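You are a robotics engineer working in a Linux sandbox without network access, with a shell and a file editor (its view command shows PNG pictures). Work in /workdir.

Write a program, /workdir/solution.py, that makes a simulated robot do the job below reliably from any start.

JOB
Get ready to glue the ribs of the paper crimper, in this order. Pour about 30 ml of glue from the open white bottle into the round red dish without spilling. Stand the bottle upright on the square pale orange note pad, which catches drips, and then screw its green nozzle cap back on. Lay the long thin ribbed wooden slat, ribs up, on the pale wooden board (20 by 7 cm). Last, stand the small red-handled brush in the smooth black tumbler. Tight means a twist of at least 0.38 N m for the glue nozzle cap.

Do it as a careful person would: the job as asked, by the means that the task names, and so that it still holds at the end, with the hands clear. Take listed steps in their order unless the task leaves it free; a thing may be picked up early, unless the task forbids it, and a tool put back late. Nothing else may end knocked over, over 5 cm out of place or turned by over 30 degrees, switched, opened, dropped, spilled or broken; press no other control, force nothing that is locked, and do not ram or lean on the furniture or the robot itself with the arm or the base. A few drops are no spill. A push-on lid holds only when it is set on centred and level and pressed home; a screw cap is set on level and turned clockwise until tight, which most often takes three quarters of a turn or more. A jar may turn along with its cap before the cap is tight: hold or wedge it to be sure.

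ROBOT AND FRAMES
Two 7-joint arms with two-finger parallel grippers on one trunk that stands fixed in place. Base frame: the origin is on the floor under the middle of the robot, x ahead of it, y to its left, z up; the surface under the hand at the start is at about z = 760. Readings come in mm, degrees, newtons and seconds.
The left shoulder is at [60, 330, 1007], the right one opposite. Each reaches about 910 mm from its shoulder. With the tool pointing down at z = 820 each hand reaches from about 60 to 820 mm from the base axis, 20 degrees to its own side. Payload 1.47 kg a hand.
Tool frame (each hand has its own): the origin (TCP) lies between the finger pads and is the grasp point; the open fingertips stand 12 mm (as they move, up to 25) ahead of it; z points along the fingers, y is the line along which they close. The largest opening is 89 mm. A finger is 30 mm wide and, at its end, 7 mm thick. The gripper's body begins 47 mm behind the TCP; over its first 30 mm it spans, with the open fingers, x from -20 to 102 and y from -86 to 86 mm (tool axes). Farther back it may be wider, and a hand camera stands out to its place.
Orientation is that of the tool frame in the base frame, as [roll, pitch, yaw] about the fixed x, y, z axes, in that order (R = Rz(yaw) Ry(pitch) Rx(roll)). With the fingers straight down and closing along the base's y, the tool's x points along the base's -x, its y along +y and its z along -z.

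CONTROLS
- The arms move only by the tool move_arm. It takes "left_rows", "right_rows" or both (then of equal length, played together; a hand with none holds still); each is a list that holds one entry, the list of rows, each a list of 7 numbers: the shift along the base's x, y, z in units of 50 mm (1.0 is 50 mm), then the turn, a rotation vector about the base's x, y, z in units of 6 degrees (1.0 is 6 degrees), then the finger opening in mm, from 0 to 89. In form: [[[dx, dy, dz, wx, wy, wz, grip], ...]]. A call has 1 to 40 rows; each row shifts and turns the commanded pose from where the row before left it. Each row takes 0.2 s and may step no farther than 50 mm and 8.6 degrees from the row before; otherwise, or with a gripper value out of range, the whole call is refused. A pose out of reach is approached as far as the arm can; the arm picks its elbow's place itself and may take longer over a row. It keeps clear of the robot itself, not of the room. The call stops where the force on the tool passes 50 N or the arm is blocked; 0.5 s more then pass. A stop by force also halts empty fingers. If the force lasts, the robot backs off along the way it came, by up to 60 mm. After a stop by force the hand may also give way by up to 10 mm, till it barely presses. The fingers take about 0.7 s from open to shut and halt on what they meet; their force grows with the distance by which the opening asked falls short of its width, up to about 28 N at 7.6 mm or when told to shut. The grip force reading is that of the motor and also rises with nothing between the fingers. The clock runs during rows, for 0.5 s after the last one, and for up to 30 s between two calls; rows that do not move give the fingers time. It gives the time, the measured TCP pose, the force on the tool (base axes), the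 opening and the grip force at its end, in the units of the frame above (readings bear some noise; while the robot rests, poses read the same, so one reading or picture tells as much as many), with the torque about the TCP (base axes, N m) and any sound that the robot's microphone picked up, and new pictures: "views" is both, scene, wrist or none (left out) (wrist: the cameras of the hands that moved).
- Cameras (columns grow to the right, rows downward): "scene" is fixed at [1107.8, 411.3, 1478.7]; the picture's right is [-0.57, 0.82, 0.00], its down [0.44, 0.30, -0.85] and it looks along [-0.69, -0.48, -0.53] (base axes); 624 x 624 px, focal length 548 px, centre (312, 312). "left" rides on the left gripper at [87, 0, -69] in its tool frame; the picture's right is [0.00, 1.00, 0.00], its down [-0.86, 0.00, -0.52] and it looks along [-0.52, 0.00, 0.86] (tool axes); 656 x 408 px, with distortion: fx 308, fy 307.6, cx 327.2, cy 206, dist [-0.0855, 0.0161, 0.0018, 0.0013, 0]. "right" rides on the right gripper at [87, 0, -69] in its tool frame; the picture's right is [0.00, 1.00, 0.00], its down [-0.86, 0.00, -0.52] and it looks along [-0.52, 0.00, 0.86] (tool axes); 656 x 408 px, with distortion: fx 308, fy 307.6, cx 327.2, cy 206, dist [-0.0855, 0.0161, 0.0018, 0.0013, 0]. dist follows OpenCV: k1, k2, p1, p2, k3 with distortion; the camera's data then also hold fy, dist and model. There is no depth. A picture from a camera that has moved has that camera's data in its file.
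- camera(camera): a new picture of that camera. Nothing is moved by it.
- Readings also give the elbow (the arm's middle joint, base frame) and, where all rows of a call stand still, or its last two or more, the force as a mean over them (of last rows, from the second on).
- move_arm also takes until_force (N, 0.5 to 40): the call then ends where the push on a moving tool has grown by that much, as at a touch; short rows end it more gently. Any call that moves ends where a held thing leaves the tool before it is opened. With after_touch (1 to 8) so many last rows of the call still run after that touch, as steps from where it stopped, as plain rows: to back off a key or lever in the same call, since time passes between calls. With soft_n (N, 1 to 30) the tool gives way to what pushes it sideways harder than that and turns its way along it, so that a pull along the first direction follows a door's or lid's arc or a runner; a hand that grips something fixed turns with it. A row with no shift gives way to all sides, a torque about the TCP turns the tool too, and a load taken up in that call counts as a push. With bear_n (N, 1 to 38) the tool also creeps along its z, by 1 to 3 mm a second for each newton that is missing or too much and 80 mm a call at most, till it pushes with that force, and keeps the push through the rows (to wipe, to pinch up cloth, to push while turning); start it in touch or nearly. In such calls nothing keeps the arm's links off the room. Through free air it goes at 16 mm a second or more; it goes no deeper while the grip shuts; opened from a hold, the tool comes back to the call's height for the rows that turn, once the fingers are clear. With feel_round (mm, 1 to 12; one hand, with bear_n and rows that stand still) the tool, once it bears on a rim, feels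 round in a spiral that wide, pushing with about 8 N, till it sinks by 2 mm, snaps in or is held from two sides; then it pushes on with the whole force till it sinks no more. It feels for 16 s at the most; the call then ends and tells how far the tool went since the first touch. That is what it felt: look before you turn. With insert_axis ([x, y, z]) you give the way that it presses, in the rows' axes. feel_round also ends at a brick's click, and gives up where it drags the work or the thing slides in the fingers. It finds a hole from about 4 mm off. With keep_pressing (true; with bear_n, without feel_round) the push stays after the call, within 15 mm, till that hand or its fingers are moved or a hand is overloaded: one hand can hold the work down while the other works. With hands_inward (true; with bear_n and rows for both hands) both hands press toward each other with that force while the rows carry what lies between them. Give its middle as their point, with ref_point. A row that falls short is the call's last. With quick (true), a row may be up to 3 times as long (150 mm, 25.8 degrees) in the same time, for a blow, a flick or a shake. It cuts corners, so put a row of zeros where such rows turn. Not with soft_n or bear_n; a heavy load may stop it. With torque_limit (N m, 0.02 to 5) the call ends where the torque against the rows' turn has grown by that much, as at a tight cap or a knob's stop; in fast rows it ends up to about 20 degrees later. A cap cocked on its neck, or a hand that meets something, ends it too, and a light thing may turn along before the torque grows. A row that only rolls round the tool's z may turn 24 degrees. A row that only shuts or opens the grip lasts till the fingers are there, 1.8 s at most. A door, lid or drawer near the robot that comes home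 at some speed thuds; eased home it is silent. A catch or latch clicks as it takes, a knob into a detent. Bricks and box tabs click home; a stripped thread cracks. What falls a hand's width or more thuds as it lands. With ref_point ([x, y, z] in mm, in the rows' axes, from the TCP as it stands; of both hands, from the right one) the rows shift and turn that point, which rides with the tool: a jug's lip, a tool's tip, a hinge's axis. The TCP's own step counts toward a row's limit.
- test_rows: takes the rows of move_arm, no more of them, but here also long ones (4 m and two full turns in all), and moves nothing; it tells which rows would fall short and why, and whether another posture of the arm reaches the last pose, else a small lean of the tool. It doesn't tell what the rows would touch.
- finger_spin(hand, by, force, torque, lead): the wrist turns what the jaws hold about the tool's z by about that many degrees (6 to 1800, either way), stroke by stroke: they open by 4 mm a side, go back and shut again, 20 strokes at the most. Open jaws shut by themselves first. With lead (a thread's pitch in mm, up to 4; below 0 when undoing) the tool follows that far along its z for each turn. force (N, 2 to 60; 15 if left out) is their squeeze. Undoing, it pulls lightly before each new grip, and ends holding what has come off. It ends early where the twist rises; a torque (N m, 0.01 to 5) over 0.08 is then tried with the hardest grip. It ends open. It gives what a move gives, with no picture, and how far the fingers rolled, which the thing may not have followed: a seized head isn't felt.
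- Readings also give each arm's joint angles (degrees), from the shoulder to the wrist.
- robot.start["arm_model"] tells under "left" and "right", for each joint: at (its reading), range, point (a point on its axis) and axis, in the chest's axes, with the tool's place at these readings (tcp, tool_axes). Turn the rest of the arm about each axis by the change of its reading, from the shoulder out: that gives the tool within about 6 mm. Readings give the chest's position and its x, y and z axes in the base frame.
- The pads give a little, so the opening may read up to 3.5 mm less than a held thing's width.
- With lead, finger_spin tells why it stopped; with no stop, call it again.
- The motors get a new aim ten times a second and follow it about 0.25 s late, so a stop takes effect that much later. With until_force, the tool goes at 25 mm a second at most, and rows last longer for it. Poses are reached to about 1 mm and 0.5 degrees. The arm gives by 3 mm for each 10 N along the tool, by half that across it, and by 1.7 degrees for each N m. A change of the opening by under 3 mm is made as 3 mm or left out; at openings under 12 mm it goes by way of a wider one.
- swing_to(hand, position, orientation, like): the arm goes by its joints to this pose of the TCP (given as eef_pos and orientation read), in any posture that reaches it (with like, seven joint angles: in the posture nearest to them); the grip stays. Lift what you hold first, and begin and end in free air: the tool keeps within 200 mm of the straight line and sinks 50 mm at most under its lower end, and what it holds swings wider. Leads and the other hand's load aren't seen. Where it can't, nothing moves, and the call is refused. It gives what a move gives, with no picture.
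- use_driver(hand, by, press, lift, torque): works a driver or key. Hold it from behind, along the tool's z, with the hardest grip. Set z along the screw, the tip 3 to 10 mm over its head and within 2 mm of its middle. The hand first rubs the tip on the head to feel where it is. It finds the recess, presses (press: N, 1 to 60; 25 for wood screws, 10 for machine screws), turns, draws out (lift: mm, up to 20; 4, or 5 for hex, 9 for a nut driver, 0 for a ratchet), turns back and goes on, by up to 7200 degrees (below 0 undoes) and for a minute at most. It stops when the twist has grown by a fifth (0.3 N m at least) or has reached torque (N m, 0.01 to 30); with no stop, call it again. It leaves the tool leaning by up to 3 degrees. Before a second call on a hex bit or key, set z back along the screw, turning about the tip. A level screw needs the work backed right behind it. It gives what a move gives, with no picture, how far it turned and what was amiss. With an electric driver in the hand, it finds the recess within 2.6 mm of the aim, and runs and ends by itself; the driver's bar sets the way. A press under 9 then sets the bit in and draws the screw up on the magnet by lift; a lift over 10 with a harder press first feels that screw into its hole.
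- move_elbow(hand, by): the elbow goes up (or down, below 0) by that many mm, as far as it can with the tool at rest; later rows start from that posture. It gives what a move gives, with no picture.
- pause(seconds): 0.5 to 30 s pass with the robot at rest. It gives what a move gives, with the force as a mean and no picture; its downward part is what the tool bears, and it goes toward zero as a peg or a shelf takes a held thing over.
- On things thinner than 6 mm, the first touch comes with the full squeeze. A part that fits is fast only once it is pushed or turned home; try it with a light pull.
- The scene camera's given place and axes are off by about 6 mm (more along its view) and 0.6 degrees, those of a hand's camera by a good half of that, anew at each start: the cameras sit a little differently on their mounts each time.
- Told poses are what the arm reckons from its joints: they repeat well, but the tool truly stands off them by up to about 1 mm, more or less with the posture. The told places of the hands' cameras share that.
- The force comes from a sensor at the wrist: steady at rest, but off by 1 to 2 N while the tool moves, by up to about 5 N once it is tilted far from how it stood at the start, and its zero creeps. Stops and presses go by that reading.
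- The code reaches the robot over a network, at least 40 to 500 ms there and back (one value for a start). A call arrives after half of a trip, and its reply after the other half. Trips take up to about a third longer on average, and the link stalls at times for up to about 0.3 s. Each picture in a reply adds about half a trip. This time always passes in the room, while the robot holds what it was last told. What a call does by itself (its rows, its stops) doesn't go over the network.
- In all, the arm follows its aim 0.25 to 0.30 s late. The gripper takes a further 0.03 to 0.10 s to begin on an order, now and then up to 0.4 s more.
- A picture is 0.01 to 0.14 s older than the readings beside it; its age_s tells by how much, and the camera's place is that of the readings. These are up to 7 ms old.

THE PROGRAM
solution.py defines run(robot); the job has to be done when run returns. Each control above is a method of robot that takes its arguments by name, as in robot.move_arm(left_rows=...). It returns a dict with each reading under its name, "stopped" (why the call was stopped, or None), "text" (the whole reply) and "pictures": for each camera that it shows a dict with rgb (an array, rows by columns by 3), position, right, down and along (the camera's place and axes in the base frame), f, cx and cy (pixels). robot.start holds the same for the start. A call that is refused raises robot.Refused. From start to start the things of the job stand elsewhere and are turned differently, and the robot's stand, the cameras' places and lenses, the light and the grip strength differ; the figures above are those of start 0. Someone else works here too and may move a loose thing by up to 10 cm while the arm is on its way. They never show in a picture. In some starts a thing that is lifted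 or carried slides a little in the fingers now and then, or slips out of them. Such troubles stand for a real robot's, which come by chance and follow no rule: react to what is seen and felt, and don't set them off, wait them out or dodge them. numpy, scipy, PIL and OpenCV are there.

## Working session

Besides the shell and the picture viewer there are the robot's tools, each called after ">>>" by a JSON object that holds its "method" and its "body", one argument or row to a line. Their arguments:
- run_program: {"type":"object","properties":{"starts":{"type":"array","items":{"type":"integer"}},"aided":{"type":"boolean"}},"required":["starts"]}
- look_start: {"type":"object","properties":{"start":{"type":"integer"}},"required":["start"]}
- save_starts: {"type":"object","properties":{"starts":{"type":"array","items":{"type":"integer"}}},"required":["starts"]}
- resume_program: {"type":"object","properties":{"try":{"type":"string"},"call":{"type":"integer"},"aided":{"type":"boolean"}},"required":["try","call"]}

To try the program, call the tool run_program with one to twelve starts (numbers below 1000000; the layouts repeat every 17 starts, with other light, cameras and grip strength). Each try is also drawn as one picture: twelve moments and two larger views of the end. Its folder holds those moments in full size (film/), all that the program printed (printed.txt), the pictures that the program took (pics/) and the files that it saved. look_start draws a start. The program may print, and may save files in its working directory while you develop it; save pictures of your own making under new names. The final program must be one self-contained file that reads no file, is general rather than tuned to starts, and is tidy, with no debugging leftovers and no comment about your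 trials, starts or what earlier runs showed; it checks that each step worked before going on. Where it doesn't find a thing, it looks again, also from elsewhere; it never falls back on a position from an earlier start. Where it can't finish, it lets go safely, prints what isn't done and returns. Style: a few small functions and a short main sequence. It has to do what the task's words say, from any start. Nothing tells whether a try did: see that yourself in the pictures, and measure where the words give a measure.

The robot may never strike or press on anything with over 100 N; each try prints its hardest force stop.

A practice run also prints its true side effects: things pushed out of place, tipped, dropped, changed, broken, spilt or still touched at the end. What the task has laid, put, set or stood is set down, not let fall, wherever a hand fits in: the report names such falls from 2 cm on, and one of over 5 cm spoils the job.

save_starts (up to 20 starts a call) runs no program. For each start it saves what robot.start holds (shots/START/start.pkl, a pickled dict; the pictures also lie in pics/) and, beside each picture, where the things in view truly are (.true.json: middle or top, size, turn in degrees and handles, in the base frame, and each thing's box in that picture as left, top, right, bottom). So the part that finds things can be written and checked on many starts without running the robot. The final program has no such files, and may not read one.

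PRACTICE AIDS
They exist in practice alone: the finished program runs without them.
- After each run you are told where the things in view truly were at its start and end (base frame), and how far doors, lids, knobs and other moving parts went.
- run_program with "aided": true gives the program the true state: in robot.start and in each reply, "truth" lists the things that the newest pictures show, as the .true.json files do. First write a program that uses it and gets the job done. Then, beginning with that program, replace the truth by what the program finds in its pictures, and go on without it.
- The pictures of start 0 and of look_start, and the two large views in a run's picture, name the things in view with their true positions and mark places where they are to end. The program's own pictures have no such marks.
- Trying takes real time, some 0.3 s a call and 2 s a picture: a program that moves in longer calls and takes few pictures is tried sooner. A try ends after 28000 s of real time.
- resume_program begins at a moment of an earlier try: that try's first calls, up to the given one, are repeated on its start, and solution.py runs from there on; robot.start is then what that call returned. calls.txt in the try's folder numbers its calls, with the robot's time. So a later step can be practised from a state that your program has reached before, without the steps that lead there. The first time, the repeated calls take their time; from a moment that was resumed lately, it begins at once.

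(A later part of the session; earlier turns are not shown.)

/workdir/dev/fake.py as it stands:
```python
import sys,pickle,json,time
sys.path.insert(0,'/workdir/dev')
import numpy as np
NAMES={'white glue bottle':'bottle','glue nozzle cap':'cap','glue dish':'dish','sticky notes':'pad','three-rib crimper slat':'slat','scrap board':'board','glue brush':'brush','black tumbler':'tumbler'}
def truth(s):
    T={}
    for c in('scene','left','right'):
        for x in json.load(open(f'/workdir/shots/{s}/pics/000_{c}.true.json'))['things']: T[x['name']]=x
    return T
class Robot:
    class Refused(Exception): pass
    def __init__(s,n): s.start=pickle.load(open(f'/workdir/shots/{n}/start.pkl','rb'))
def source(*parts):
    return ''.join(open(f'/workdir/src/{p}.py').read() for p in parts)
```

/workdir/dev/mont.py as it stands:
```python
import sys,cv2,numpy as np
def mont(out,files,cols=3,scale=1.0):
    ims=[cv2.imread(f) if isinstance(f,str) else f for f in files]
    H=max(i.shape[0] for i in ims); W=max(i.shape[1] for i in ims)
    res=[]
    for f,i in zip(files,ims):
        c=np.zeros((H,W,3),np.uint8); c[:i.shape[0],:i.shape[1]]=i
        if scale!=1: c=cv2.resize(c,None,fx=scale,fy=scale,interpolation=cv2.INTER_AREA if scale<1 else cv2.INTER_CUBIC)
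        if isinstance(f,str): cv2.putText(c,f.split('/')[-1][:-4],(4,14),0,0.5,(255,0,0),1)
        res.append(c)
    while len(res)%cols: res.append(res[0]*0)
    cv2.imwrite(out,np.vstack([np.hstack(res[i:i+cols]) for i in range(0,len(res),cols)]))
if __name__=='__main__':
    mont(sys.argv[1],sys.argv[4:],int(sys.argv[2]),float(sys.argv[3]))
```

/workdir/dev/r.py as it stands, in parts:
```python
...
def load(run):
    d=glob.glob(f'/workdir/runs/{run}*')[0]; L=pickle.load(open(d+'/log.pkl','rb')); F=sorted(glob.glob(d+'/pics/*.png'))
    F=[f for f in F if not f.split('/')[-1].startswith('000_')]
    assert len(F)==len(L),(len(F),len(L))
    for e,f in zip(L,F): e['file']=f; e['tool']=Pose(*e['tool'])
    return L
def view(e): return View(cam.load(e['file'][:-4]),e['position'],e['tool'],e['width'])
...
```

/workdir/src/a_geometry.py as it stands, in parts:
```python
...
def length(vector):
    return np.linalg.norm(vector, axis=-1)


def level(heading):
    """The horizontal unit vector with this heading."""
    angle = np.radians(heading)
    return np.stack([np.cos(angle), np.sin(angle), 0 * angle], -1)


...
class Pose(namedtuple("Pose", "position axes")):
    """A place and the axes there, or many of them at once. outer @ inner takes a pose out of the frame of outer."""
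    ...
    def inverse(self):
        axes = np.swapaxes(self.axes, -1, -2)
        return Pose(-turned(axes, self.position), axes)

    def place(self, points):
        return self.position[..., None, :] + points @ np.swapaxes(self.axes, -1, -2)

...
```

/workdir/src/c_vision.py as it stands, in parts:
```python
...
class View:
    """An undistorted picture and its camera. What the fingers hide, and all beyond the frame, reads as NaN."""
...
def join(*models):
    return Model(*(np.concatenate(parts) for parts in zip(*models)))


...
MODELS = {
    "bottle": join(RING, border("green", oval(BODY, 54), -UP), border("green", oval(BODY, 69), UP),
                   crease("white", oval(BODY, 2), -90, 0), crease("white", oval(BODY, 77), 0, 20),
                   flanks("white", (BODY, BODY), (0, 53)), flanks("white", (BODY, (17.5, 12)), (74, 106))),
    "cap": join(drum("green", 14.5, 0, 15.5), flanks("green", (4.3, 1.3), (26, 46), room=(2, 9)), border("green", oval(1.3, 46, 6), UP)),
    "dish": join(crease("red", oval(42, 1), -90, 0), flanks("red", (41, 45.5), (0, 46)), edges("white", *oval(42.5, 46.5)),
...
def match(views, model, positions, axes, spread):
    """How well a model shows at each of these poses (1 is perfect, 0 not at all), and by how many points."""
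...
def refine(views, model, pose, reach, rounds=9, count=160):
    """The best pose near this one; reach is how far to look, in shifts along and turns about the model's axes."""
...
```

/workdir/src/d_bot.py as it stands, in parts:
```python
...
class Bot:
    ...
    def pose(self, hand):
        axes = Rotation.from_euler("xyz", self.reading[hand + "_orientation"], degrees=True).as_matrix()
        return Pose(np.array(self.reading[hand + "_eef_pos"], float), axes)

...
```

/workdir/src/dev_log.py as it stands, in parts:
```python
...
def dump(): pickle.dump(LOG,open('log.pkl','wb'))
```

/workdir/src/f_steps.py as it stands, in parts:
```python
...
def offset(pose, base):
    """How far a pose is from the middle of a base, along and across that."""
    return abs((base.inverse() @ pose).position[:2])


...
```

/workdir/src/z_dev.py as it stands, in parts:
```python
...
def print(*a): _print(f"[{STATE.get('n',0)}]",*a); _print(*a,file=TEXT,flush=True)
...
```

```bash
cd /workdir; awk '/stand_brush/{f=1} f' runs/037_start221/log.txt | grep -v " find " | head -60 | cut -c1-230; echo; echo =====223; awk '/stand_brush/{f=1} f' runs/037_start223/log.txt | head -70 | cut -c1-230
```

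```text
[258 t= 473.3] stand_brush/take/swing plan 0.7 left {'side': 0, 'lean': 5, 'heading': 70} [74.0, 28.0, -10.0, 71.0, 4.0, 86.0, -7.0]
[260 t= 506.9] stand_brush/take/seize/watch brush score 0.56/30 moved [-1.4, -0.8, 0.0] [0.0, 0.0, 0.0] err [-0.2, 2.6, 0.0] yaw 0 tilt 0/0
[262 t= 510.2] stand_brush/take/seize/watch brush score 0.56/30 moved [-0.1, -0.6, 0.0] [0.0, 0.0, -0.0] err [-0.7, 2.6, 0.0] yaw 0 tilt 0/0
[264 t= 512.1] stand_brush/take/seize/watch brush score 0.56/30 moved [-0.7, -0.0, 0.0] [0.0, 0.0, -0.0] err [-1.0, 3.2, 0.0] yaw -0 tilt 0/0
[266 t= 514.0] stand_brush/take/seize/watch brush score 0.53/30 moved [0.3, -0.0, 0.0] [0.0, 0.0, 0.0] err [-0.9, 2.9, 0.0] yaw 0 tilt 0/0
[269 t= 519.7] stand_brush/take/seize/touch_down/play left [287.5, -201.7, 785.0] [-179.8, 5.0, -71.5] F [0.0, 0.3, 0.8] T [-0.02, 0.0, -0.01] w 36.1 the force on the tool changed by
[270 t= 521.2] stand_brush/take/seize/shut_on/jaws left [288.3, -201.6, 785.6] [-179.8, 4.9, -71.5] F [-0.6, 1.1, 2.9] T [-0.09, -0.02, 0.01] w 14.1 
[272 t= 528.5] stand_brush/stand_by/swing plan 1.1 right {'heading': 90, 'pitch': 50, 'distance': 330} [128.0, -72.0, -87.0, 139.0, -45.0, 9.0, -32.0]
[274 t= 532.0] stand_brush/watch tumbler score 0.51/29 moved [0.2, -4.7, 0.0] [0.0, 0.0, -1.0] err [-0.1, -1.4, -0.5] yaw 0 tilt 0/0
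[275 t= 532.0] stand_brush/regard brush score 0.33/27 moved [7.6, -0.4, 5.2] [0.0, 0.0, 0.0] err [1.8, 6.2, 6.6] yaw -23 tilt 90/89
[275 t= 532.0] stand_brush/regard brush score 0.36/25 moved [2.1, -0.5, 5.1] [0.0, 5.0, -0.0] err [1.7, 6.1, 1.6] yaw -23 tilt 84/89
[277 t= 541.0] stand_brush/touch_down/play left [418.8, 252.9, 898.3] [179.9, -85.0, -110.1] F [0.1, -3.3, 2.2] T [0.35, -0.1, -0.14] w 14.1 the force on the tool changed by
Beginning again: the left hand met something too soon.
[294 t= 569.7] survey/go_to/swing plan 8.9 right {'heading': 0} [65.0, 38.0, 12.0, 59.0, -37.0, 78.0, 80.0]
[295 t= 569.7] REFUSED survey/go_to/swing/begin swing_to was refused: it found no way there; nothing moved
[296 t= 569.7] REFUSED survey/go_to/swing/begin swing_to was refused: it found no way there; nothing moved
[297 t= 569.7] REFUSED survey/go_to/swing/begin swing_to was refused: it found no way there; nothing moved
[298 t= 569.7] REFUSED survey/go_to/swing/begin swing_to was refused: it found no way there; nothing moved
[299 t= 569.7] REFUSED survey/go_to/swing/begin swing_to was refused: it found no way there; nothing moved
[300 t= 569.7] REFUSED survey/go_to/swing/begin swing_to was refused: it found no way there; nothing moved
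[303 t= 576.9] survey bottle score 0.42/347 moved [-0.7, -1.1, 0.0] [0.0, 0.0, -1.0] err [0.3, -0.6, -0.0] yaw -3 tilt 0/0
[303 t= 576.9] stand_brush/take plan 0.0 left {'side': 180, 'lean': 10, 'heading': 90} [87.0, -50.0, -93.0, 121.0, 30.0, 89.0, -111.0]
[305 t= 609.5] stand_brush/stand_by/swing plan 1.2 right {'heading': 80, 'pitch': 50, 'distance': 330} [127.0, -62.0, -89.0, 136.0, -110.0, -1.0, 41.0]
[307 t= 613.1] stand_brush/watch tumbler score 0.50/28 moved [1.6, 2.8, 0.0] [0.0, 0.0, -0.0] err [1.1, 0.6, -0.5] yaw 0 tilt 0/0
[308 t= 613.1] stand_brush/regard brush score 0.36/27 moved [2.8, 0.7, 2.8] [0.0, 0.0, 0.0] err [0.1, 9.9, 8.9] yaw -19 tilt 90/89
[308 t= 613.1] stand_brush/regard brush score 0.37/27 moved [1.9, 0.5, 2.8] [0.0, 1.0, 0.0] err [-0.1, 9.9, 8.1] yaw -19 tilt 89/89
[310 t= 621.9] stand_brush/touch_down/play left [413.9, 253.9, 898.0] [-179.1, -85.0, -90.4] F [0.2, -3.1, 1.9] T [0.25, -0.02, -0.01] w 14.1 the force on the tool changed by
Beginning again: the left hand met something too soon.
Putting the brush back: no way was found that is in reach and clear.
[319 t= 634.7] survey/go_to/swing plan 3.1 right {'heading': 20} [55.0, 47.0, -18.0, 48.0, 1.0, 59.0, 25.0]
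[334 t= 659.4] survey bottle score 0.42/362 moved [-0.3, -0.5, 0.0] [0.0, 0.0, -2.0] err [0.5, -0.3, 0.0] yaw -3 tilt 0/0
[334 t= 659.4] stand_brush/take plan 1.4 left {'side': 0, 'lean': 10, 'heading': 60} [62.0, -47.0, -78.0, 139.0, 41.0, 72.0, -114.0]
[336 t= 687.4] stand_brush/stand_by/swing plan 1.1 right {'heading': 70, 'pitch': 50, 'distance': 330} [75.0, -4.0, -41.0, 153.0, -48.0, -46.0, 21.0]
[338 t= 691.7] stand_brush/watch tumbler score 0.49/28 moved [1.5, 4.3, 0.0] [0.0, 0.0, 1.0] err [-0.6, 1.1, -0.5] yaw 0 tilt 0/0
[339 t= 691.7] stand_brush/regard brush score 0.42/27 moved [1.0, -0.6, 2.2] [0.0, 0.0, 0.0] err [5.6, 10.5, 10.0] yaw -1 tilt 90/89
[339 t= 691.7] stand_brush/regard brush score 0.42/27 moved [-1.1, -0.6, -0.1] [0.0, 1.0, 0.0] err [4.5, 8.5, 8.0] yaw -1 tilt 89/89
[341 t= 700.3] stand_brush/touch_down/play left [417.9, 250.4, 898.0] [-178.5, -84.9, -121.7] F [0.0, -3.0, 2.5] T [0.34, -0.1, -0.25] w 14.1 the force on the tool changed by
Beginning again: the left hand met something too soon.
Putting the brush back: no way was found that is in reach and clear.
[350 t= 713.9] survey/go_to/swing plan 7.7 right {'heading': 20} [53.0, 49.0, -17.0, 39.0, 0.0, 66.0, 25.0]
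[362 t= 731.3] survey/go_to/swing plan 2.5 right {'heading': 10} [71.0, 36.0, 4.0, 63.0, -31.0, 70.0, 72.0]
[365 t= 739.6] POSTURE survey/go_to/swing/begin right [90.0, -93.0, -42.0, 147.0, -76.0, 102.0, 57.0] -> [81.0, -84.0, -43.0, 148.0, -71.0, 91.0, 54.0]
[367 t= 741.8] survey bottle score 0.35/460 moved [-0.5, -0.5, 0.0] [0.0, 0.0, 1.0] err [1.0, -0.5, -0.0] yaw -4 tilt 0/0
[367 t= 741.8] stand_brush/take plan 0.0 left {'side': 180, 'lean': 10, 'heading': 110} [97.0, -53.0, -97.0, 113.0, 25.0, 96.0, -110.0]
[369 t= 775.1] stand_brush/stand_by/swing plan 1.1 right {'heading': 70, 'pitch': 50, 'distance': 330} [68.0, -3.0, -34.0, 152.0, -49.0, -47.0, 22.0]
[371 t= 780.0] stand_brush/watch tumbler score 0.49/28 moved [0.5, 1.8, 0.0] [0.0, 0.0, -1.0] err [0.9, 1.1, -0.5] yaw -0 tilt 0/0
[372 t= 780.0] stand_brush/regard brush score 0.38/27 moved [1.2, 0.7, 0.2] [0.0, 0.0, 0.0] err [-2.6, 11.1, 11.3] yaw -11 tilt 90/89
[372 t= 780.0] stand_brush/regard brush score 0.41/25 moved [1.2, 0.5, 2.6] [0.0, 2.0, 0.0] err [-3.5, 13.2, 11.5] yaw -11 tilt 88/89
[374 t= 788.8] stand_brush/touch_down/play left [410.1, 251.4, 897.9] [177.3, -85.3, -67.4] F [0.2, -2.4, 0.8] T [0.15, 0.01, 0.1] w 14.1 the force on the tool changed by
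Beginning again: the left hand met something too soon.
Putting the brush back: no way was found that is in reach and clear.
[387 t= 809.2] survey/go_to/swing plan 4.1 right {'heading': -20} [75.0, 24.0, -19.0, 75.0, -22.0, 77.0, 83.0]
[398 t= 826.4] survey bottle score 0.40/318 moved [-0.0, 0.6, 0.0] [0.0, 0.0, -2.0] err [-0.1, -0.6, -0.0] yaw 0 tilt 0/0
[398 t= 826.4] stand_brush/take plan 0.0 left {'side': 180, 'lean': 10, 'heading': 70} [42.0, -53.0, -62.0, 156.0, 53.0, 52.0, -116.0]
[400 t= 859.3] stand_brush/stand_by/swing plan 1.2 right {'heading': 60, 'pitch': 50, 'distance': 330} [63.0, -9.0, -8.0, 160.0, -7.0, -42.0, 2.0]
[402 t= 863.8] stand_brush/watch tumbler score 0.47/28 moved [-1.4, 0.9, 0.0] [0.0, 0.0, -0.0] err [-0.7, 0.4, -0.5] yaw 0 tilt 0/0
[403 t= 863.8] stand_brush/regard brush score 0.39/27 moved [-0.8, -0.7, -0.1] [0.0, 0.0, 0.0] err [4.0, 10.8, 10.9] yaw 1 tilt 90/89
[403 t= 863.8] stand_brush/regard brush score 0.38/27 moved [1.8, -0.7, 1.4] [-0.0, -0.0, -0.0] err [4.6, 12.2, 13.5] yaw 1 tilt 90/89
[405 t= 872.4] stand_brush/touch_down/play left [416.9, 250.6, 898.3] [179.2, -84.9, -109.2] F [0.6, -3.7, 2.0] T [0.36, -0.08, -0.24] w 14.1 the force on the tool changed by
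Beginning again: the left hand met something too soon.

=====223
[258 t= 425.9] stand_brush/take/swing plan 0.2 right {'side': 180, 'lean': 10, 'heading': -60} [40.0, -45.0, -23.0, 145.0, -26.0, 74.0, 69.0]
[260 t= 457.9] stand_brush/take/seize/watch brush score 0.57/30 moved [-0.5, 0.4, 0.0] [0.0, 0.0, -0.0] err [2.5, -0.3, 0.0] yaw 1 tilt 0/0
[262 t= 460.0] stand_brush/take/seize/watch brush score 0.54/25 moved [1.6, 0.6, 0.0] [0.0, 0.0, 0.0] err [0.9, 0.3, 0.0] yaw 1 tilt 0/0
[264 t= 461.4] stand_brush/take/seize/watch brush score 0.53/23 moved [-0.4, 0.6, 0.0] [0.0, 0.0, -0.0] err [0.8, -0.4, 0.0] yaw 1 tilt 0/0
[266 t= 462.9] stand_brush/take/seize/watch brush score 0.19/23 moved [-6.8, -0.6, 0.0] [0.0, 0.0, -1.0] err [-36.6, 31.7, 0.0] yaw -0 tilt 0/0
[269 t= 468.0] stand_brush/take/seize/touch_down/play right [380.5, -319.9, 786.6] [-179.9, -10.0, -40.2] F [0.3, -0.2, 0.1] T [0.04, 0.02, 0.0] w 35.6 the force on the tool changed by
[270 t= 469.0] stand_brush/take/seize/shut_on/jaws right [380.6, -319.9, 787.5] [-179.9, -10.2, -40.2] F [0.0, 0.0, 1.8] T [-0.03, -0.01, -0.01] w 16.0 
[272 t= 475.7] stand_brush/stand_by/swing plan 1.1 left {'heading': -70, 'pitch': 50, 'distance': 330} [17.0, -24.0, -33.0, 147.0, 67.0, 66.0, -122.0]
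[274 t= 479.2] stand_brush/watch tumbler score 0.10/28 moved [3.0, 14.1, 0.0] [0.0, 0.0, -0.0] err [2.0, -10.1, -5.5] yaw -0 tilt 0/15
Beginning again: the tumbler is not where it was.
[281 t= 488.2] survey/go_to/swing plan 2.7 left {'heading': -20} [93.0, -43.0, -54.0, 135.0, -57.0, 54.0, 47.0]
[283 t= 491.5] survey/go_to/swing plan 9.0 left {'heading': -20} [96.0, 13.0, -50.0, 104.0, -6.0, 41.0, 33.0]
[288 t= 496.7] REFUSED survey/go_to/swing/begin swing_to was refused: it found no way there; nothing moved
[291 t= 500.7] find pad score 0.50/140 [353.0, -150.0, 760.0] 35.0 err [-3.1, 0.1, 0.0] yaw 0 tilt 0/0
[291 t= 500.7] find board score 0.41/148 [599.0, -237.0, 760.0] 78.0 err [-2.9, -0.8, 0.0] yaw 0 tilt 0/0
[291 t= 500.7] find dish score 0.68/157 [308.0, 56.0, 760.0] 0.0 err [-2.2, 0.8, 0.0] yaw 0 tilt 0/0
[291 t= 500.7] find tumbler score 0.61/94 [507.0, 107.0, 760.0] 0.0 err [-3.5, 8.8, -5.5] yaw -0 tilt 0/12
[291 t= 500.7] find bottle score 0.39/272 [348.0, -154.0, 760.0] 83.0 err [-7.5, -7.9, -10.0] yaw -5 tilt 0/0
[291 t= 500.7] find bottle score 0.47/274 [352.0, -146.0, 770.0] 87.0 err [-3.4, -0.2, 0.0] yaw -1 tilt 0/0
[291 t= 500.7] find cap score 0.46/90 [483.0, 490.0, 760.0] 0.0 err [127.7, 635.5, -124.0] yaw -0 tilt 0/0
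[291 t= 500.7] find cap score 0.72/80 [352.0, -143.0, 885.0] 0.0 err [-2.6, 2.7, 1.0] yaw -0 tilt 0/0
[291 t= 500.7] find fallen cap score 0.14/121 [341.0, -149.0, 760.0] -118.0 err [-14.3, -3.4, -136.0] yaw 45 tilt 0/0
[291 t= 500.7] find slat score 0.38/244 [609.0, -202.0, 760.0] 78.0 err [5.6, 30.1, -11.5] yaw -0 tilt 0/0
[291 t= 500.7] find slat score 0.42/222 [600.0, -232.0, 772.0] 78.0 err [-3.0, 0.4, 0.5] yaw -0 tilt 0/0
[291 t= 500.7] survey/locate slat score 0.29/219 moved [-0.4, 3.6, 0.0] [0.0, 0.0, -1.0] err [-3.0, 2.2, 0.5] yaw -1 tilt 0/0
[291 t= 500.7] find upturned slat score 0.40/141 [571.0, -283.0, 760.0] 78.0 err [-32.3, -51.1, -11.5] yaw 0 tilt 0/0
[291 t= 500.7] find upturned slat score 0.40/135 [568.0, -276.0, 772.0] 77.0 err [-35.2, -43.5, 0.5] yaw -1 tilt 0/0
[291 t= 500.7] survey bottle score 0.46/272 moved [0.1, -0.1, 0.0] [0.0, 0.0, 2.0] err [-3.3, -0.1, 0.0] yaw 1 tilt 0/0
Beginning again: the upturned slat was not found.
Putting the brush back: no way was found that is in reach and clear.
[305 t= 545.0] survey/go_to/swing plan 2.7 left {'heading': -20} [48.0, -9.0, 24.0, 116.0, -25.0, 55.0, 63.0]
[310 t= 552.4] find pad score 0.55/126 [353.0, -151.0, 760.0] 35.0 err [-2.8, -1.3, 0.0] yaw 0 tilt 0/0
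[310 t= 552.4] find board score 0.32/82 [299.0, -390.0, 760.0] -268.0 err [-303.4, -154.3, 0.0] yaw 14 tilt 0/0
[310 t= 552.4] survey/locate board score 0.26/104 moved [-0.9, 1.4, 0.0] [0.0, 0.0, -0.0] err [-4.4, -1.3, 0.0] yaw -0 tilt 0/0
[310 t= 552.4] find dish score 0.72/200 [308.0, 54.0, 760.0] 0.0 err [-2.3, -0.6, 0.0] yaw 0 tilt 0/0
[310 t= 552.4] find tumbler score 0.72/101 [508.0, 106.0, 760.0] 0.0 err [-2.2, 8.4, -4.5] yaw -0 tilt 0/12
[310 t= 552.4] find bottle score 0.41/221 [354.0, -150.0, 760.0] 81.0 err [-1.0, -3.9, -10.0] yaw -7 tilt 0/0
[310 t= 552.4] find bottle score 0.51/219 [352.0, -147.0, 770.0] -268.0 err [-2.7, -1.0, 0.0] yaw 4 tilt 0/0
[310 t= 552.4] find cap score 0.53/92 [483.0, 490.0, 760.0] 0.0 err [127.7, 636.0, -124.0] yaw -0 tilt 0/0
[310 t= 552.4] find cap score 0.74/82 [351.0, -145.0, 885.0] 0.0 err [-3.7, 1.1, 1.0] yaw -0 tilt 0/0
[310 t= 552.4] find fallen cap score 0.18/111 [359.0, -166.0, 760.0] -117.0 err [4.2, -20.3, -136.0] yaw 46 tilt 0/0
[310 t= 552.4] find slat score 0.16/74 [832.0, 229.0, 760.0] -258.0 err [229.4, 460.7, -11.5] yaw 24 tilt 0/0
[310 t= 552.4] find slat score 0.17/127 [599.0, -233.0, 772.0] 78.0 err [-4.2, -0.6, 0.5] yaw -0 tilt 0/0
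[310 t= 552.4] find upturned slat score 0.30/144 [385.0, -302.0, 760.0] -1.0 err [-218.0, -69.7, -11.5] yaw -79 tilt 0/0
[310 t= 552.4] find upturned slat score 0.31/82 [571.0, -279.0, 772.0] 80.0 err [-32.0, -47.0, 0.5] yaw 2 tilt 0/0
[310 t= 552.4] survey bottle score 0.46/218 moved [-0.1, 0.2, 0.0] [0.0, 0.0, 2.0] err [-2.9, -1.1, 0.0] yaw 6 tilt 0/0
Beginning again: the upturned slat was not found.
Putting the brush back: no way was found that is in reach and clear.
[325 t= 600.0] find pad score 0.47/72 [351.0, -151.0, 760.0] 36.0 err [-5.3, -1.1, 0.0] yaw 1 tilt 0/0
[325 t= 600.0] find board score 0.56/40 [600.0, -239.0, 760.0] 80.0 err [-2.3, -2.9, 0.0] yaw 2 tilt 0/0
[325 t= 600.0] find dish score 0.58/55 [307.0, 55.0, 760.0] 0.0 err [-2.9, -0.2, 0.0] yaw 0 tilt 0/0
[325 t= 600.0] find tumbler score 0.53/31 [507.0, 100.0, 760.0] 0.0 err [-3.6, 2.9, -4.5] yaw -0 tilt 0/11
[325 t= 600.0] find bottle score 0.47/112 [353.0, -155.0, 760.0] -265.0 err [-1.9, -9.4, -10.0] yaw 7 tilt 0/0
[325 t= 600.0] find bottle score 0.48/110 [351.0, -147.0, 770.0] 86.0 err [-3.8, -1.4, 0.0] yaw -2 tilt 0/0
[325 t= 600.0] find cap score 0.41/69 [485.0, 490.0, 760.0] 0.0 err [129.9, 635.8, -124.0] yaw -0 tilt 0/0
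[325 t= 600.0] find cap score 0.58/35 [350.0, -143.0, 885.0] 0.0 err [-4.5, 2.6, 1.0] yaw -0 tilt 0/0
[325 t= 600.0] find fallen cap score 0.14/58 [363.0, -166.0, 760.0] -118.0 err [7.6, -19.7, -136.0] yaw 45 tilt 0/0
[325 t= 600.0] find slat score 0.57/60 [597.0, -242.0, 760.0] 77.0 err [-6.0, -10.2, -11.5] yaw -1 tilt 0/0
[325 t= 600.0] find slat score 0.56/59 [599.0, -233.0, 772.0] 77.0 err [-3.9, -0.7, 0.5] yaw -1 tilt 0/0
[325 t= 600.0] survey bottle score 0.47/109 moved [0.1, -0.1, 0.0] [0.0, 0.0, 3.0] err [-3.8, -1.2, 0.0] yaw 0 tilt 0/0
[325 t= 600.0] stand_brush/take plan 0.0 right {'side': 180, 'lean': 10, 'heading': -80} [34.0, 34.0, -25.0, 85.0, 85.0, 106.0, 59.0]
[327 t= 620.3] stand_brush/stand_by/swing plan 1.0 left {'heading': -80, 'pitch': 50, 'distance': 330} [-25.0, -4.0, 0.0, 131.0, 66.0, 90.0, -129.0]
[329 t= 623.5] stand_brush/watch tumbler score 0.12/29 moved [-3.7, 15.1, 0.0] [0.0, 0.0, 1.0] err [-3.3, -0.0, -7.5] yaw -0 tilt 0/26
Beginning again: the tumbler is not where it was.
Putting the brush back: no way was found that is in reach and clear.
[342 t= 640.6] survey/go_to/swing plan 3.6 left {'heading': -20} [72.0, 17.0, 7.0, 79.0, 151.0, -70.0, -115.0]
[343 t= 640.6] REFUSED survey/go_to/swing/begin swing_to was refused: it found no way there; nothing moved
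[344 t= 640.6] REFUSED survey/go_to/swing/begin swing_to was refused: it found no way there; nothing moved
[347 t= 647.8] find pad score 0.40/73 [352.0, -151.0, 760.0] 35.0 err [-4.3, -0.8, 0.0] yaw 0 tilt 0/0
[347 t= 647.8] find board score 0.57/79 [597.0, -237.0, 760.0] 77.0 err [-5.0, -1.1, 0.0] yaw -1 tilt 0/0
```

View /workdir/runs/037_start223/film.png

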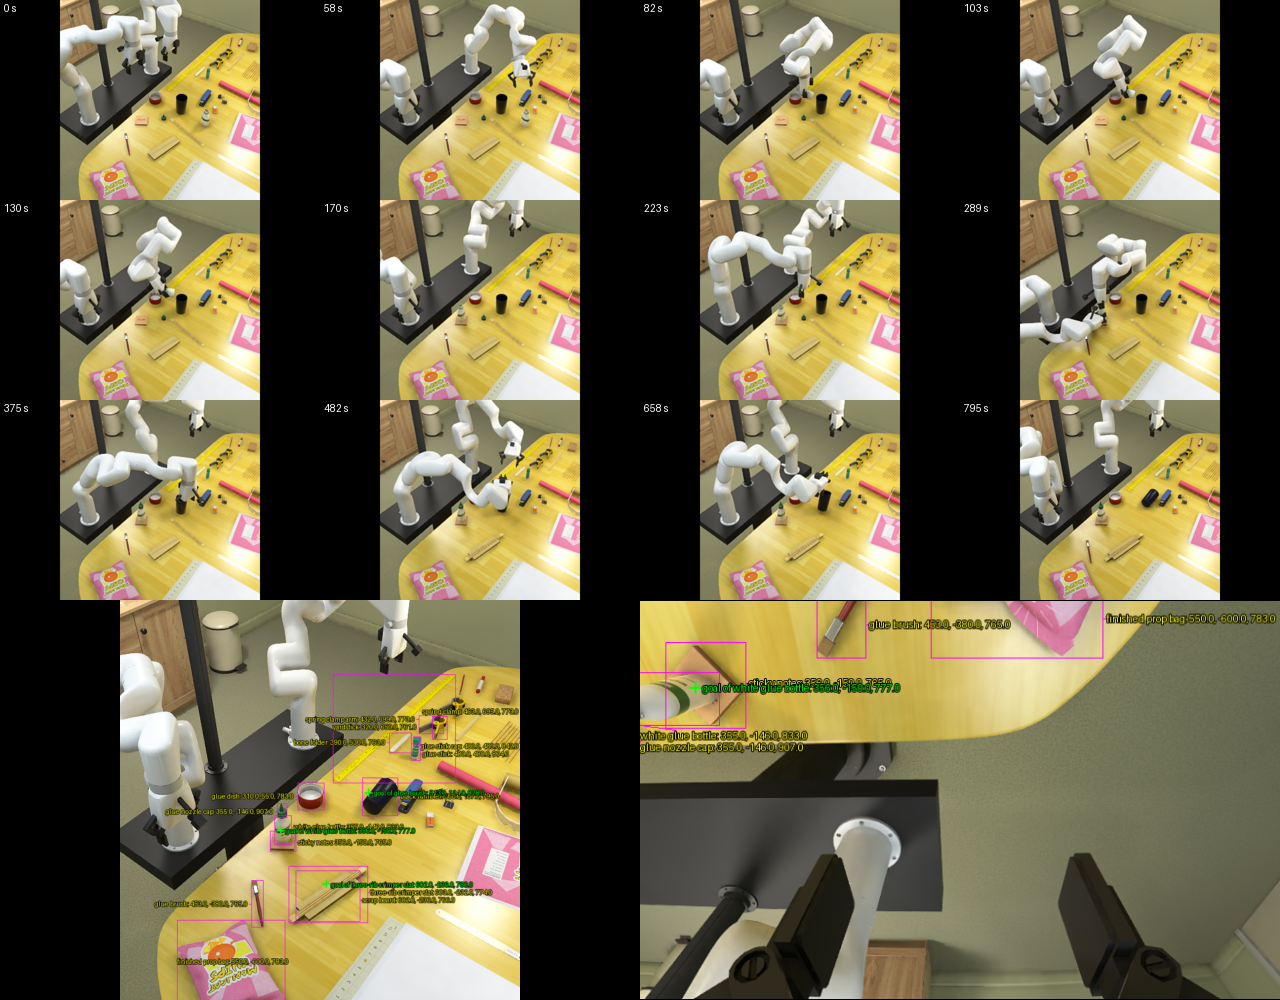

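```bash
cd /workdir; cat > dev/st.py <<'E'
import re,glob,collections,numpy as np,sys
D=collections.defaultdict(list)
for f in sorted(glob.glob('/workdir/runs/*/log.txt')):
    run=f.split('/')[-2]
    if int(run[:3])<int(sys.argv[1]): continue
    for l in open(f):
        m=re.match(r'\[ *(\d+) t=.*?\] (\S+) (\D+?) score ([\d.-]+)/(\d+) moved (\[.*?\]) (\[.*?\]) err (\[.*?\])',l)
        if not m or m[2]=='find': continue
        tag=m[2].split('/'); key=(m[3],'/'.join(tag[-2:]) if 'seize' in tag else tag[0]+'/'+tag[-1])
        D[key].append((float(m[4]),np.linalg.norm(eval(m[8])),run,int(m[1]),int(m[5]),'old' in l))
for k,v in sorted(D.items()):
    good=np.array([x[:2] for x in v if x[1]<9 and not x[5]]).reshape(-1,2); bad=[(x[0],round(x[1]),x[2][:3]+x[2][9:],x[3]) for x in v if x[1]>=9 and not x[5]]
    print(k,len(good),'scores',np.percentile(good[:,0],[0,2,10,50,100]).round(2) if len(good) else '','err',np.percentile(good[:,1],[50,90,100]).round(1) if len(good) else '')
    if bad: print('      bad',bad[:12])
E
python dev/st.py 25; cd dev; python r.py 037_start221 275,266,264 3 0.8; cp ../my/m.png ../my/m1.png; python r.py 037_start223 264,266,274 3 0.8; python - <<'E'
import cv2,numpy as np
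a,b=cv2.imread('/workdir/my/m1.png'),cv2.imread('/workdir/my/m.png'); cv2.imwrite('/workdir/my/m.png',np.vstack([a,b]))
E
```

```text
('board', 'survey/locate') 2 scores [0.26 0.26 0.26 0.26 0.26] err [5.1 5.5 5.6]
('bottle', 'pour_glue/regard') 96 scores [0.29 0.3  0.34 0.39 0.56] err [2.9 4.4 7.2]
('bottle', 'screw_cap/put_cap_on') 22 scores [0.38 0.38 0.39 0.44 0.53] err [0.7 1.4 1.5]
('bottle', 'screw_cap/set_cap_on') 6 scores [0.46 0.46 0.46 0.5  0.51] err [0.7 1.2 1.3]
('bottle', 'screw_cap/watch') 27 scores [0.26 0.28 0.33 0.42 0.68] err [1.2 2.2 2.7]
('bottle', 'seize/watch') 136 scores [0.36 0.41 0.47 0.57 0.71] err [0.9 2.  4. ]
('bottle', 'stand_bottle/regard') 12 scores [0.32 0.32 0.32 0.4  0.47] err [2.6 3.8 4.8]
('bottle', 'stand_bottle/watch') 20 scores [0.41 0.43 0.53 0.6  0.69] err [0.8 1.3 1.9]
('bottle', 'survey/survey') 139 scores [0.3  0.32 0.35 0.51 0.69] err [1.4 2.7 4.3]
('brush', 'seize/watch') 50 scores [0.48 0.48 0.52 0.54 0.59] err [2.1 3.9 4.2]
      bad [(0.17, 52, '037222', 272), (0.19, 48, '037223', 266)]
('brush', 'stand_brush/regard') 17 scores [0.25 0.26 0.3  0.36 0.52] err [5.8 6.6 7.1]
      bad [(0.33, 10, '034209', 302), (0.37, 10, '034211', 313), (0.33, 9, '037221', 275), (0.36, 13, '037221', 308), (0.37, 13, '037221', 308), (0.42, 16, '037221', 339), (0.42, 13, '037221', 339), (0.38, 16, '037221', 372), (0.41, 18, '037221', 372), (0.39, 16, '037221', 403), (0.38, 19, '037221', 403), (0.39, 16, '037221', 434)]
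('brush', 'survey/locate') 1 scores [0.49 0.49 0.49 0.49 0.49] err [4. 4. 4.]
('cap', 'screw_cap/regard') 56 scores [0.33 0.33 0.42 0.5  0.55] err [1.4 3.1 5.3]
('cap', 'screw_cap/watch') 40 scores [0.4  0.43 0.46 0.52 0.57] err [1.4 3.  4.4]
('cap', 'seize/watch') 48 scores [0.46 0.46 0.5  0.52 0.57] err [1.1 2.5 3.7]
('cap', 'survey/locate') 1 scores [0.18 0.18 0.18 0.18 0.18] err [1.3 1.3 1.3]
('cap', 'take/watch') 56 scores [0.41 0.47 0.5  0.53 0.56] err [1.  1.9 2.6]
('dish', 'pour_glue/watch') 36 scores [0.48 0.48 0.51 0.55 0.65] err [0.7 1.7 2.1]
('fallen cap', 'screw_cap/watch') 0 scores  err 
      bad [(0.36, 12, '033208', 102), (0.54, 14, '033208', 104), (0.55, 16, '033208', 106), (0.53, 17, '033208', 108), (0.4, 15, '033216', 102), (0.4, 16, '033216', 104), (0.43, 15, '033216', 106), (0.44, 14, '033216', 108)]
('fallen cap', 'survey/locate') 0 scores  err 
      bad [(0.45, 13, '033215', 172)]
('pad', 'pour_glue/watch') 24 scores [0.18 0.18 0.2  0.49 0.66] err [2.7 4.1 7.4]
('pad', 'stand_bottle/watch') 12 scores [0.22 0.24 0.32 0.55 0.66] err [1.6 3.3 4.5]
('pad', 'survey/locate') 1 scores [0.26 0.26 0.26 0.26 0.26] err [1.6 1.6 1.6]
('slat', 'seize/watch') 98 scores [0.34 0.44 0.6  0.71 0.75] err [1.6 3.2 8.1]
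      bad [(0.55, 51, '0272', 131), (0.3, 64, '0276', 26)]
('slat', 'survey/locate') 2 scores [0.17 0.17 0.18 0.23 0.29] err [4.6 5.3 5.4]
('tumbler', 'stand_brush/watch') 25 scores [0.12 0.21 0.35 0.49 0.53] err [1.9 5.  8.2]
      bad [(0.38, 9, '034214', 303), (0.1, 12, '037223', 274), (0.04, 59, '037223', 351)]
('tumbler', 'survey/locate') 0 scores  err 
      bad [(0.06, 64, '037223', 375)]
('upturned slat', 'seize/watch') 8 scores [0.12 0.12 0.12 0.45 0.66] err [1.8 3.6 3.8]
```

View /workdir/my/m.png

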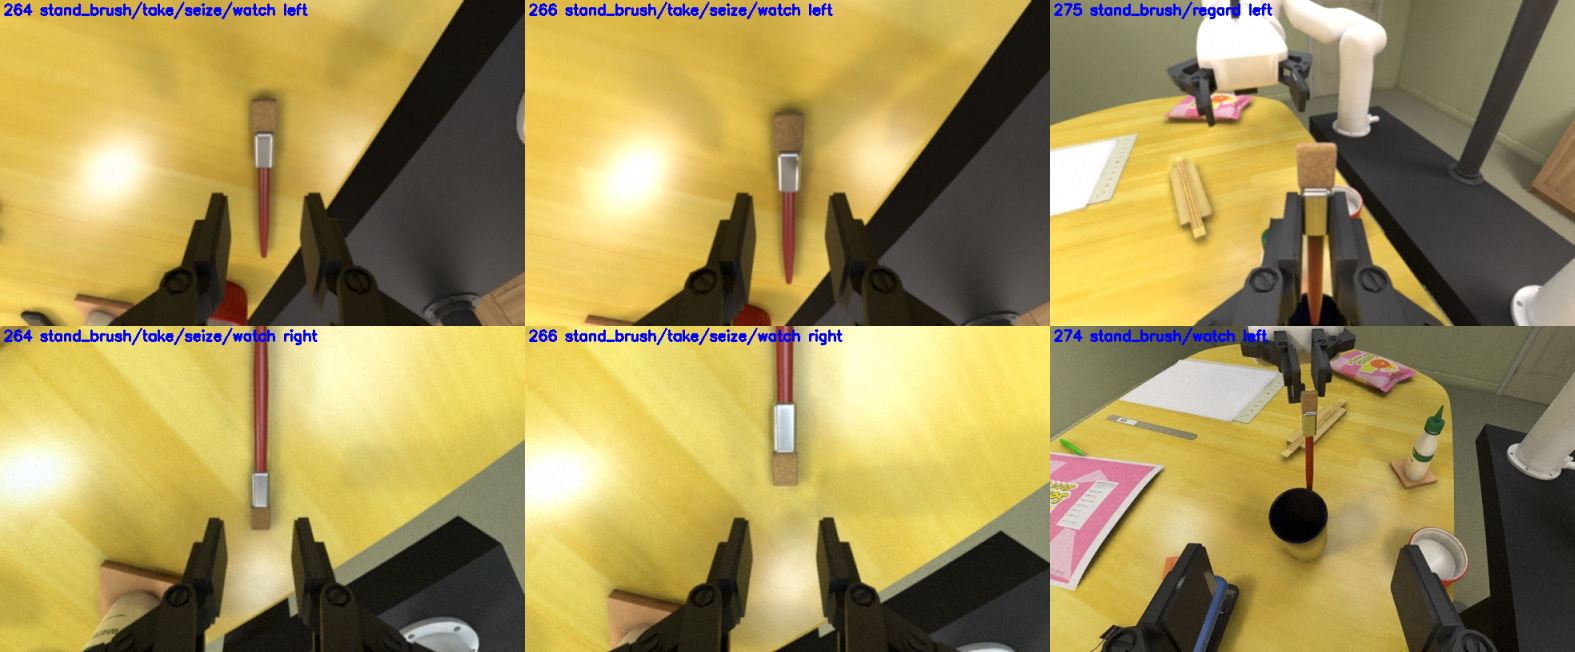

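```bash
cd /workdir/dev; export OMP_NUM_THREADS=1 OPENBLAS_NUM_THREADS=1; cat > w10.py <<'E'
from r import *
import os
CENTRE={'bottle':63,'brush':5}
def err(name,pose,t):
    c=pose.place(np.array([[0,0,CENTRE[name]]]))[0]; return c-t['centre']
for p in sorted(glob.glob('/workdir/runs/*/log.pkl')):
    run=os.path.basename(os.path.dirname(p))
    if int(run[:3])<25: continue
    try: L=load(run)
    except Exception: continue
    for a,e in zip(L,L[1:]):
        if e['tag'].endswith('regard/view') or e['tag'].endswith('regard'):
            if a['hand']==e['hand'] or not e['held'] or a['n']!=e['n']-1: continue
            name=list(e['held'])[0]
            if name not in CENTRE or name not in e['truth']: continue
            prior=e['tool']@Pose(*e['held'][name][1]).inverse(); t=e['truth'][name]
            own=View(cam.load(e['file'][:-4]),e['position']); hv=view(a)
            s=f"{run[:3]} {run[9:]:>3} {e['n']} {name:6} true tilt {t['tilt']} prior {err(name,prior,t).round(0)}"
            for vs in ([own],[own,hv]):
                slid,swung=(refine(vs,MODELS[name],prior,(6,3,6,0,tilt,0),12) for tilt in (0,12))
                f=swung if swung.score>slid.score+0.06 else slid
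                s+=f" | {f.score:.2f}/{f.count:.0f} {err(name,f.pose,t).round(0)} {np.degrees(np.arccos(f.pose.axes[2,2])):.0f}"
            print(s,flush=True)
E
python w10.py; awk '/stand_bottle/{f=1} /screw_cap/{f=0} f' ../runs/034_start209/log.txt | head -8 | cut -c1-200
```

```text
029 208 215 bottle true tilt 0 prior [-1.  0.  4.] | 0.34/66 [-1. -0.  3.] 0 | 0.52/138 [-0. -0. -0.] 0
029 210 187 bottle true tilt 1 prior [-1.  0.  2.] | 0.37/65 [-1.  0.  3.] 0 | 0.32/139 [-1. -0. -1.] 0
029 210 348 brush  true tilt 90 prior [-1. -2. -1.] | 0.36/30 [-2. -3.  5.] 90 | 0.36/30 [-2. -3.  3.] 90
029 212 157 bottle true tilt 3 prior [-1.  1. -1.] | 0.44/67 [-1.  1. -0.] 0 | 0.47/139 [-1.  1. -2.] 0
029 212 314 brush  true tilt 90 prior [-3.  0. -2.] | 0.36/30 [-1. -0. -6.] 90 | 0.36/60 [ 1. -0. -4.] 88
029 213 169 bottle true tilt 0 prior [-0.  1.  2.] | 0.42/68 [-1.  1.  3.] 0 | 0.50/139 [-1.  2. -2.] 0
029 213 326 brush  true tilt 90 prior [-1.  0. -3.] | 0.36/30 [-0.  1. -6.] 90 | 0.37/60 [ 2.  0. -3.] 88
033 208 33 bottle true tilt 0 prior [-0. -0.  1.] | 0.38/65 [-0. -1.  1.] 0 | 0.57/138 [-1. -1.  0.] 0
033 212 33 bottle true tilt 1 prior [ 0.  1. -0.] | 0.33/67 [0. 0. 3.] 0 | 0.50/138 [ 0.  0. -1.] 0
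033 215 33 bottle true tilt 1 prior [ 0.  0. -0.] | 0.45/67 [-1. -0.  0.] 0 | 0.57/136 [ 0. -1.  0.] 0
033 216 33 bottle true tilt 0 prior [-0.  2.  1.] | 0.38/65 [-0. -1.  2.] 0 | 0.37/137 [ 0. -1. -1.] 0
034 209 141 bottle true tilt 3 prior [-0. -1.  4.] | 0.32/69 [-0. -2.  3.] 0 | 0.55/140 [-1.  0. -0.] 3
034 209 302 brush  true tilt 96 prior [-3. -9. -3.] | 0.34/30 [-3. -7. -7.] 100 | 0.33/30 [-3. -8. -5.] 100
034 211 114 bottle true tilt 0 prior [-2.  1.  3.] | 0.35/65 [-2.  0.  4.] 0 | 0.44/138 [-0. -0. -1.] 0
034 211 313 brush  true tilt 93 prior [-4. -5. -3.] | 0.32/30 [-2. -4. -1.] 90 | 0.27/60 [ 2.  3. -5.] 90
034 214 126 bottle true tilt 1 prior [ 1. -2.  5.] | 0.39/65 [ 1. -1.  4.] 0 | 0.38/136 [ 1. -1.  3.] 0
034 214 299 brush  true tilt 90 prior [-1. -3. -3.] | 0.30/30 [-1. -2. -6.] 90 | 0.32/60 [-0. -2. -7.] 90
034 219 122 bottle true tilt 0 prior [-0. -0.  3.] | 0.40/66 [-0. -0.  3.] 0 | 0.49/136 [-0.  0.  0.] 0
034 219 323 brush  true tilt 90 prior [ 1. -3.  2.] | 0.51/23 [ 1. -1.  1.] 90 | 0.51/23 [ 0. -0.  1.] 90
037 221 113 bottle true tilt 0 prior [-0. -1.  3.] | 0.35/66 [-0. -1.  3.] 0 | 0.54/140 [-0.  0.  1.] 0
037 221 275 brush  true tilt 89 prior [ 0.  1. -1.] | 0.33/27 [2. 6. 7.] 90 | 0.33/27 [2. 6. 5.] 90
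037 221 308 brush  true tilt 89 prior [-1.  7.  6.] | 0.36/27 [ 0. 10.  9.] 90 | 0.36/27 [ 0. 10.  9.] 90
037 221 339 brush  true tilt 89 prior [5. 8. 9.] | 0.38/27 [ 6. 10.  9.] 90 | 0.38/27 [ 6. 10.  9.] 90
037 221 372 brush  true tilt 89 prior [-3. 11. 10.] | 0.38/27 [-2. 11. 11.] 90 | 0.38/27 [-3. 11. 12.] 90
037 221 403 brush  true tilt 89 prior [ 5. 11. 12.] | 0.37/27 [ 4. 11. 12.] 90 | 0.38/27 [ 4. 11. 11.] 90
037 221 434 brush  true tilt 89 prior [-4. 11. 10.] | 0.39/27 [-3. 11. 11.] 90 | 0.39/27 [-3. 11. 11.] 90
037 221 465 brush  true tilt 89 prior [-5. 11. 11.] | 0.38/27 [-5. 11. 11.] 90 | 0.37/27 [-5. 11. 12.] 90
037 222 115 bottle true tilt 0 prior [ 0. -0.  3.] | 0.42/66 [ 0. -0.  3.] 0 | 0.35/136 [ 0. -0.  0.] 0
037 222 315 brush  true tilt 90 prior [-2.  0.  1.] | 0.51/23 [3. 4. 3.] 90 | 0.51/51 [-0.  1.  1.] 90
037 223 113 bottle true tilt 0 prior [-0. -0.  4.] | 0.37/69 [ 0. -0.  4.] 0 | 0.41/141 [-0.  0.  1.] 0
037 224 103 bottle true tilt 0 prior [ 0.  0. -1.] | 0.42/67 [ 0.  0. -1.] 0 | 0.50/137 [ 1.  0. -0.] 0
037 224 305 brush  true tilt 90 prior [-2. -2.  0.] | 0.52/23 [-0. -0.  3.] 90 | 0.52/23 [-0. -0.  3.] 90
[136 t= 244.0] pour_glue/stand_bottle/take plan 0.0 left {'side': 180, 'skew': 0, 'pitch': 25, 'spout': 70, 'stand': -80} [51.0, -75.0, -78.0, 156.0, -17.0, 45.0, -72.0]
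[138 t= 249.5] pour_glue/stand_bottle/stand_by/swing plan 1.2 right {'heading': 110, 'pitch': 40, 'distance': 330} [115.0, -95.0, -98.0, 106.0, -15.0, 67.0, -93.0]
[140 t= 253.0] pour_glue/stand_bottle/watch pad score 0.66/40 moved [2.0, -3.3, 0.0] [0.0, 0.0, 0.0] err [-0.4, -1.5, 0.0] yaw 0 tilt 0/0
[141 t= 253.0] pour_glue/stand_bottle/regard bottle score 0.30/69 moved [-1.2, 0.1, 0.9] [0.0, 0.0, 0.0] err [-0.0, -1.9, 4.4] yaw -8 tilt 0/3
[141 t= 253.0] pour_glue/stand_bottle/regard bottle score 0.36/73 moved [-10.5, -0.3, 0.3] [-0.0, 5.0, 0.0] err [1.1, -6.1, 3.7] yaw -8 tilt 5/3
[143 t= 259.4] pour_glue/stand_bottle/touch_down/play left [456.0, 46.9, 828.7] [-179.5, -52.9, -80.5] F [1.6, -0.7, 1.0] T [0.18, 0.14, -0.08] w 39.5 the force on the tool changed by
[144 t= 259.4] pour_glue/stand_bottle/watch pad score 0.54/40 moved [-0.7, -0.9, 0.0] [0.0, 0.0, -0.0] err [-1.1, -2.4, 0.0] yaw 0 tilt 0/0
[168 t= 296.6] find pad score 0.52/246 [455.0, 41.0, 760.0] -4.0 err [-3.2, 1.9, 0.0] yaw 1 tilt 0/0
```

```bash
cd /workdir/dev; export OMP_NUM_THREADS=1 OPENBLAS_NUM_THREADS=1; cat > w11.py <<'E'
from r import *
import os,collections
R=collections.defaultdict(list); rng=np.random.default_rng(1)
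for p in sorted(glob.glob('/workdir/runs/*/log.pkl')):
    run=os.path.basename(os.path.dirname(p))
    if int(run[:3])<26: continue
    try: L=load(run)
    except Exception: continue
    for e in L:
        if 'watch' not in e['tag'] or not e['fits']: continue
        name,prior,fit,score,count=e['fits'][0]; prior=Pose(*prior); fit=Pose(*fit)
        t=e['truth'].get(name.split()[-1])
        if t is None or length(fit.position[:2]-t['centre'][:2])>8 or (t['tilt']>3 and name in('tumbler',)): continue
        if name=='bottle' and 'screw' in e['tag'] or len(R[name])>=70: continue
        v=view(e) if not any(h==e['hand'] for h,_ in e['held'].values()) else View(cam.load(e['file'][:-4]),e['position'])
        m=MODELS[name]; slack=7+m.point.max(0)/10
        def test(pr):
            f=refine([v],m,pr,(9,9,0,0,0,3)); w=refine([v],m,pr,(110,9,0,0,0,3),count=300) if name in('slat','brush','upturned slat') else f
            return f.score*all(offset(f.pose,pr)<slack[:2]), w.score
        row=[test(prior)]
        for k in range(2):
            d=rng.uniform(30,100); ang=rng.choice([0,180]) if name in('slat','brush','upturned slat') else rng.uniform(0,360)
            row.append(test(prior@Pose(d*level(ang),np.eye(3))))
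        R[name].append((run,e['n'],row))
pickle.dump(dict(R),open('w11.pkl','wb'))
for name,rows in R.items():
    g=np.array([r[2][0] for r in rows]); b=np.array([x for r in rows for x in r[2][1:]])
    print(name,len(g),'good',np.percentile(g[:,0],[0,3,10,50]).round(2),'ratio',np.percentile(g[:,0]/g[:,1],[0,3,10,50]).round(2),'| moved',np.percentile(b[:,0],[50,75,90,97,100]).round(2),'ratio',np.percentile(b[:,0]/b[:,1].clip(.01),[25,50,75,90,100]).round(2))
    print('    lowest',[(r[0][:3]+r[0][9:],r[1],round(r[2][0][0],2)) for r in sorted(rows,key=lambda r:r[2][0][0])[:4]])
E
time python w11.py
```

```text
upturned slat 8 good [0.1  0.11 0.14 0.45] ratio [0.41 0.41 0.42 0.93] | moved [0.29 0.49 0.49 0.5  0.51] ratio [0.54 0.75 0.79 0.96 1.05]
    lowest [('0266', 20, np.float64(0.1)), ('0262', 22, np.float64(0.16)), ('0269', 20, np.float64(0.18)), ('0262', 20, np.float64(0.26))]
slat 70 good [0.33 0.46 0.59 0.71] ratio [0.97 0.99 1.   1.  ] | moved [0.54 0.6  0.64 0.67 0.68] ratio [0.7  0.8  0.86 0.9  0.95]
    lowest [('034211', 265, np.float64(0.33)), ('034211', 263, np.float64(0.45)), ('034211', 259, np.float64(0.46)), ('034211', 221, np.float64(0.48))]
bottle 70 good [0.41 0.44 0.47 0.55] ratio [1. 1. 1. 1.] | moved [0.   0.01 0.05 0.1  0.13] ratio [-0.74  0.    1.    1.    1.  ]
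    lowest [('033215', 20, np.float64(0.41)), ('034209', 63, np.float64(0.43)), ('029210', 24, np.float64(0.43)), ('033212', 26, np.float64(0.46))]
dish 32 good [0.48 0.48 0.5  0.55] ratio [1. 1. 1. 1.] | moved [0.03 0.06 0.08 0.1  0.12] ratio [0. 1. 1. 1. 1.]
    lowest [('034209', 72, np.float64(0.48)), ('034214', 35, np.float64(0.48)), ('035204', 35, np.float64(0.49)), ('035214', 35, np.float64(0.5))]
pad 32 good [0.17 0.18 0.23 0.5 ] ratio [1. 1. 1. 1.] | moved [-0.06  0.    0.    0.1   0.12] ratio [-10.6   -6.21   0.     0.     1.  ]
    lowest [('029210', 190, np.float64(0.17)), ('037222', 118, np.float64(0.18)), ('033216', 36, np.float64(0.21)), ('029210', 186, np.float64(0.22))]
cap 70 good [0.4  0.47 0.49 0.53] ratio [1. 1. 1. 1.] | moved [0.   0.   0.01 0.03 0.05] ratio [0.   0.   0.25 1.   1.  ]
    lowest [('031210', 36, np.float64(0.4)), ('029213', 204, np.float64(0.46)), ('031210', 34, np.float64(0.47)), ('029208', 250, np.float64(0.47))]
brush 50 good [0.48 0.49 0.52 0.54] ratio [0.99 1.   1.   1.  ] | moved [0.14 0.2  0.23 0.3  0.34] ratio [0.08 0.25 0.38 0.45 0.64]
    lowest [('034214', 290, np.float64(0.48)), ('029210', 339, np.float64(0.48)), ('029213', 317, np.float64(0.5)), ('029210', 335, np.float64(0.51))]
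tumbler 24 good [0.31 0.33 0.36 0.49] ratio [1. 1. 1. 1.] | moved [0.   0.05 0.1  0.12 0.13] ratio [0. 0. 1. 1. 1.]
    lowest [('037222', 319, np.float64(0.31)), ('029213', 330, np.float64(0.34)), ('034209', 306, np.float64(0.36)), ('029212', 318, np.float64(0.36))]
real	1m33.387s
user	1m24.692s
sys	0m4.776s
```

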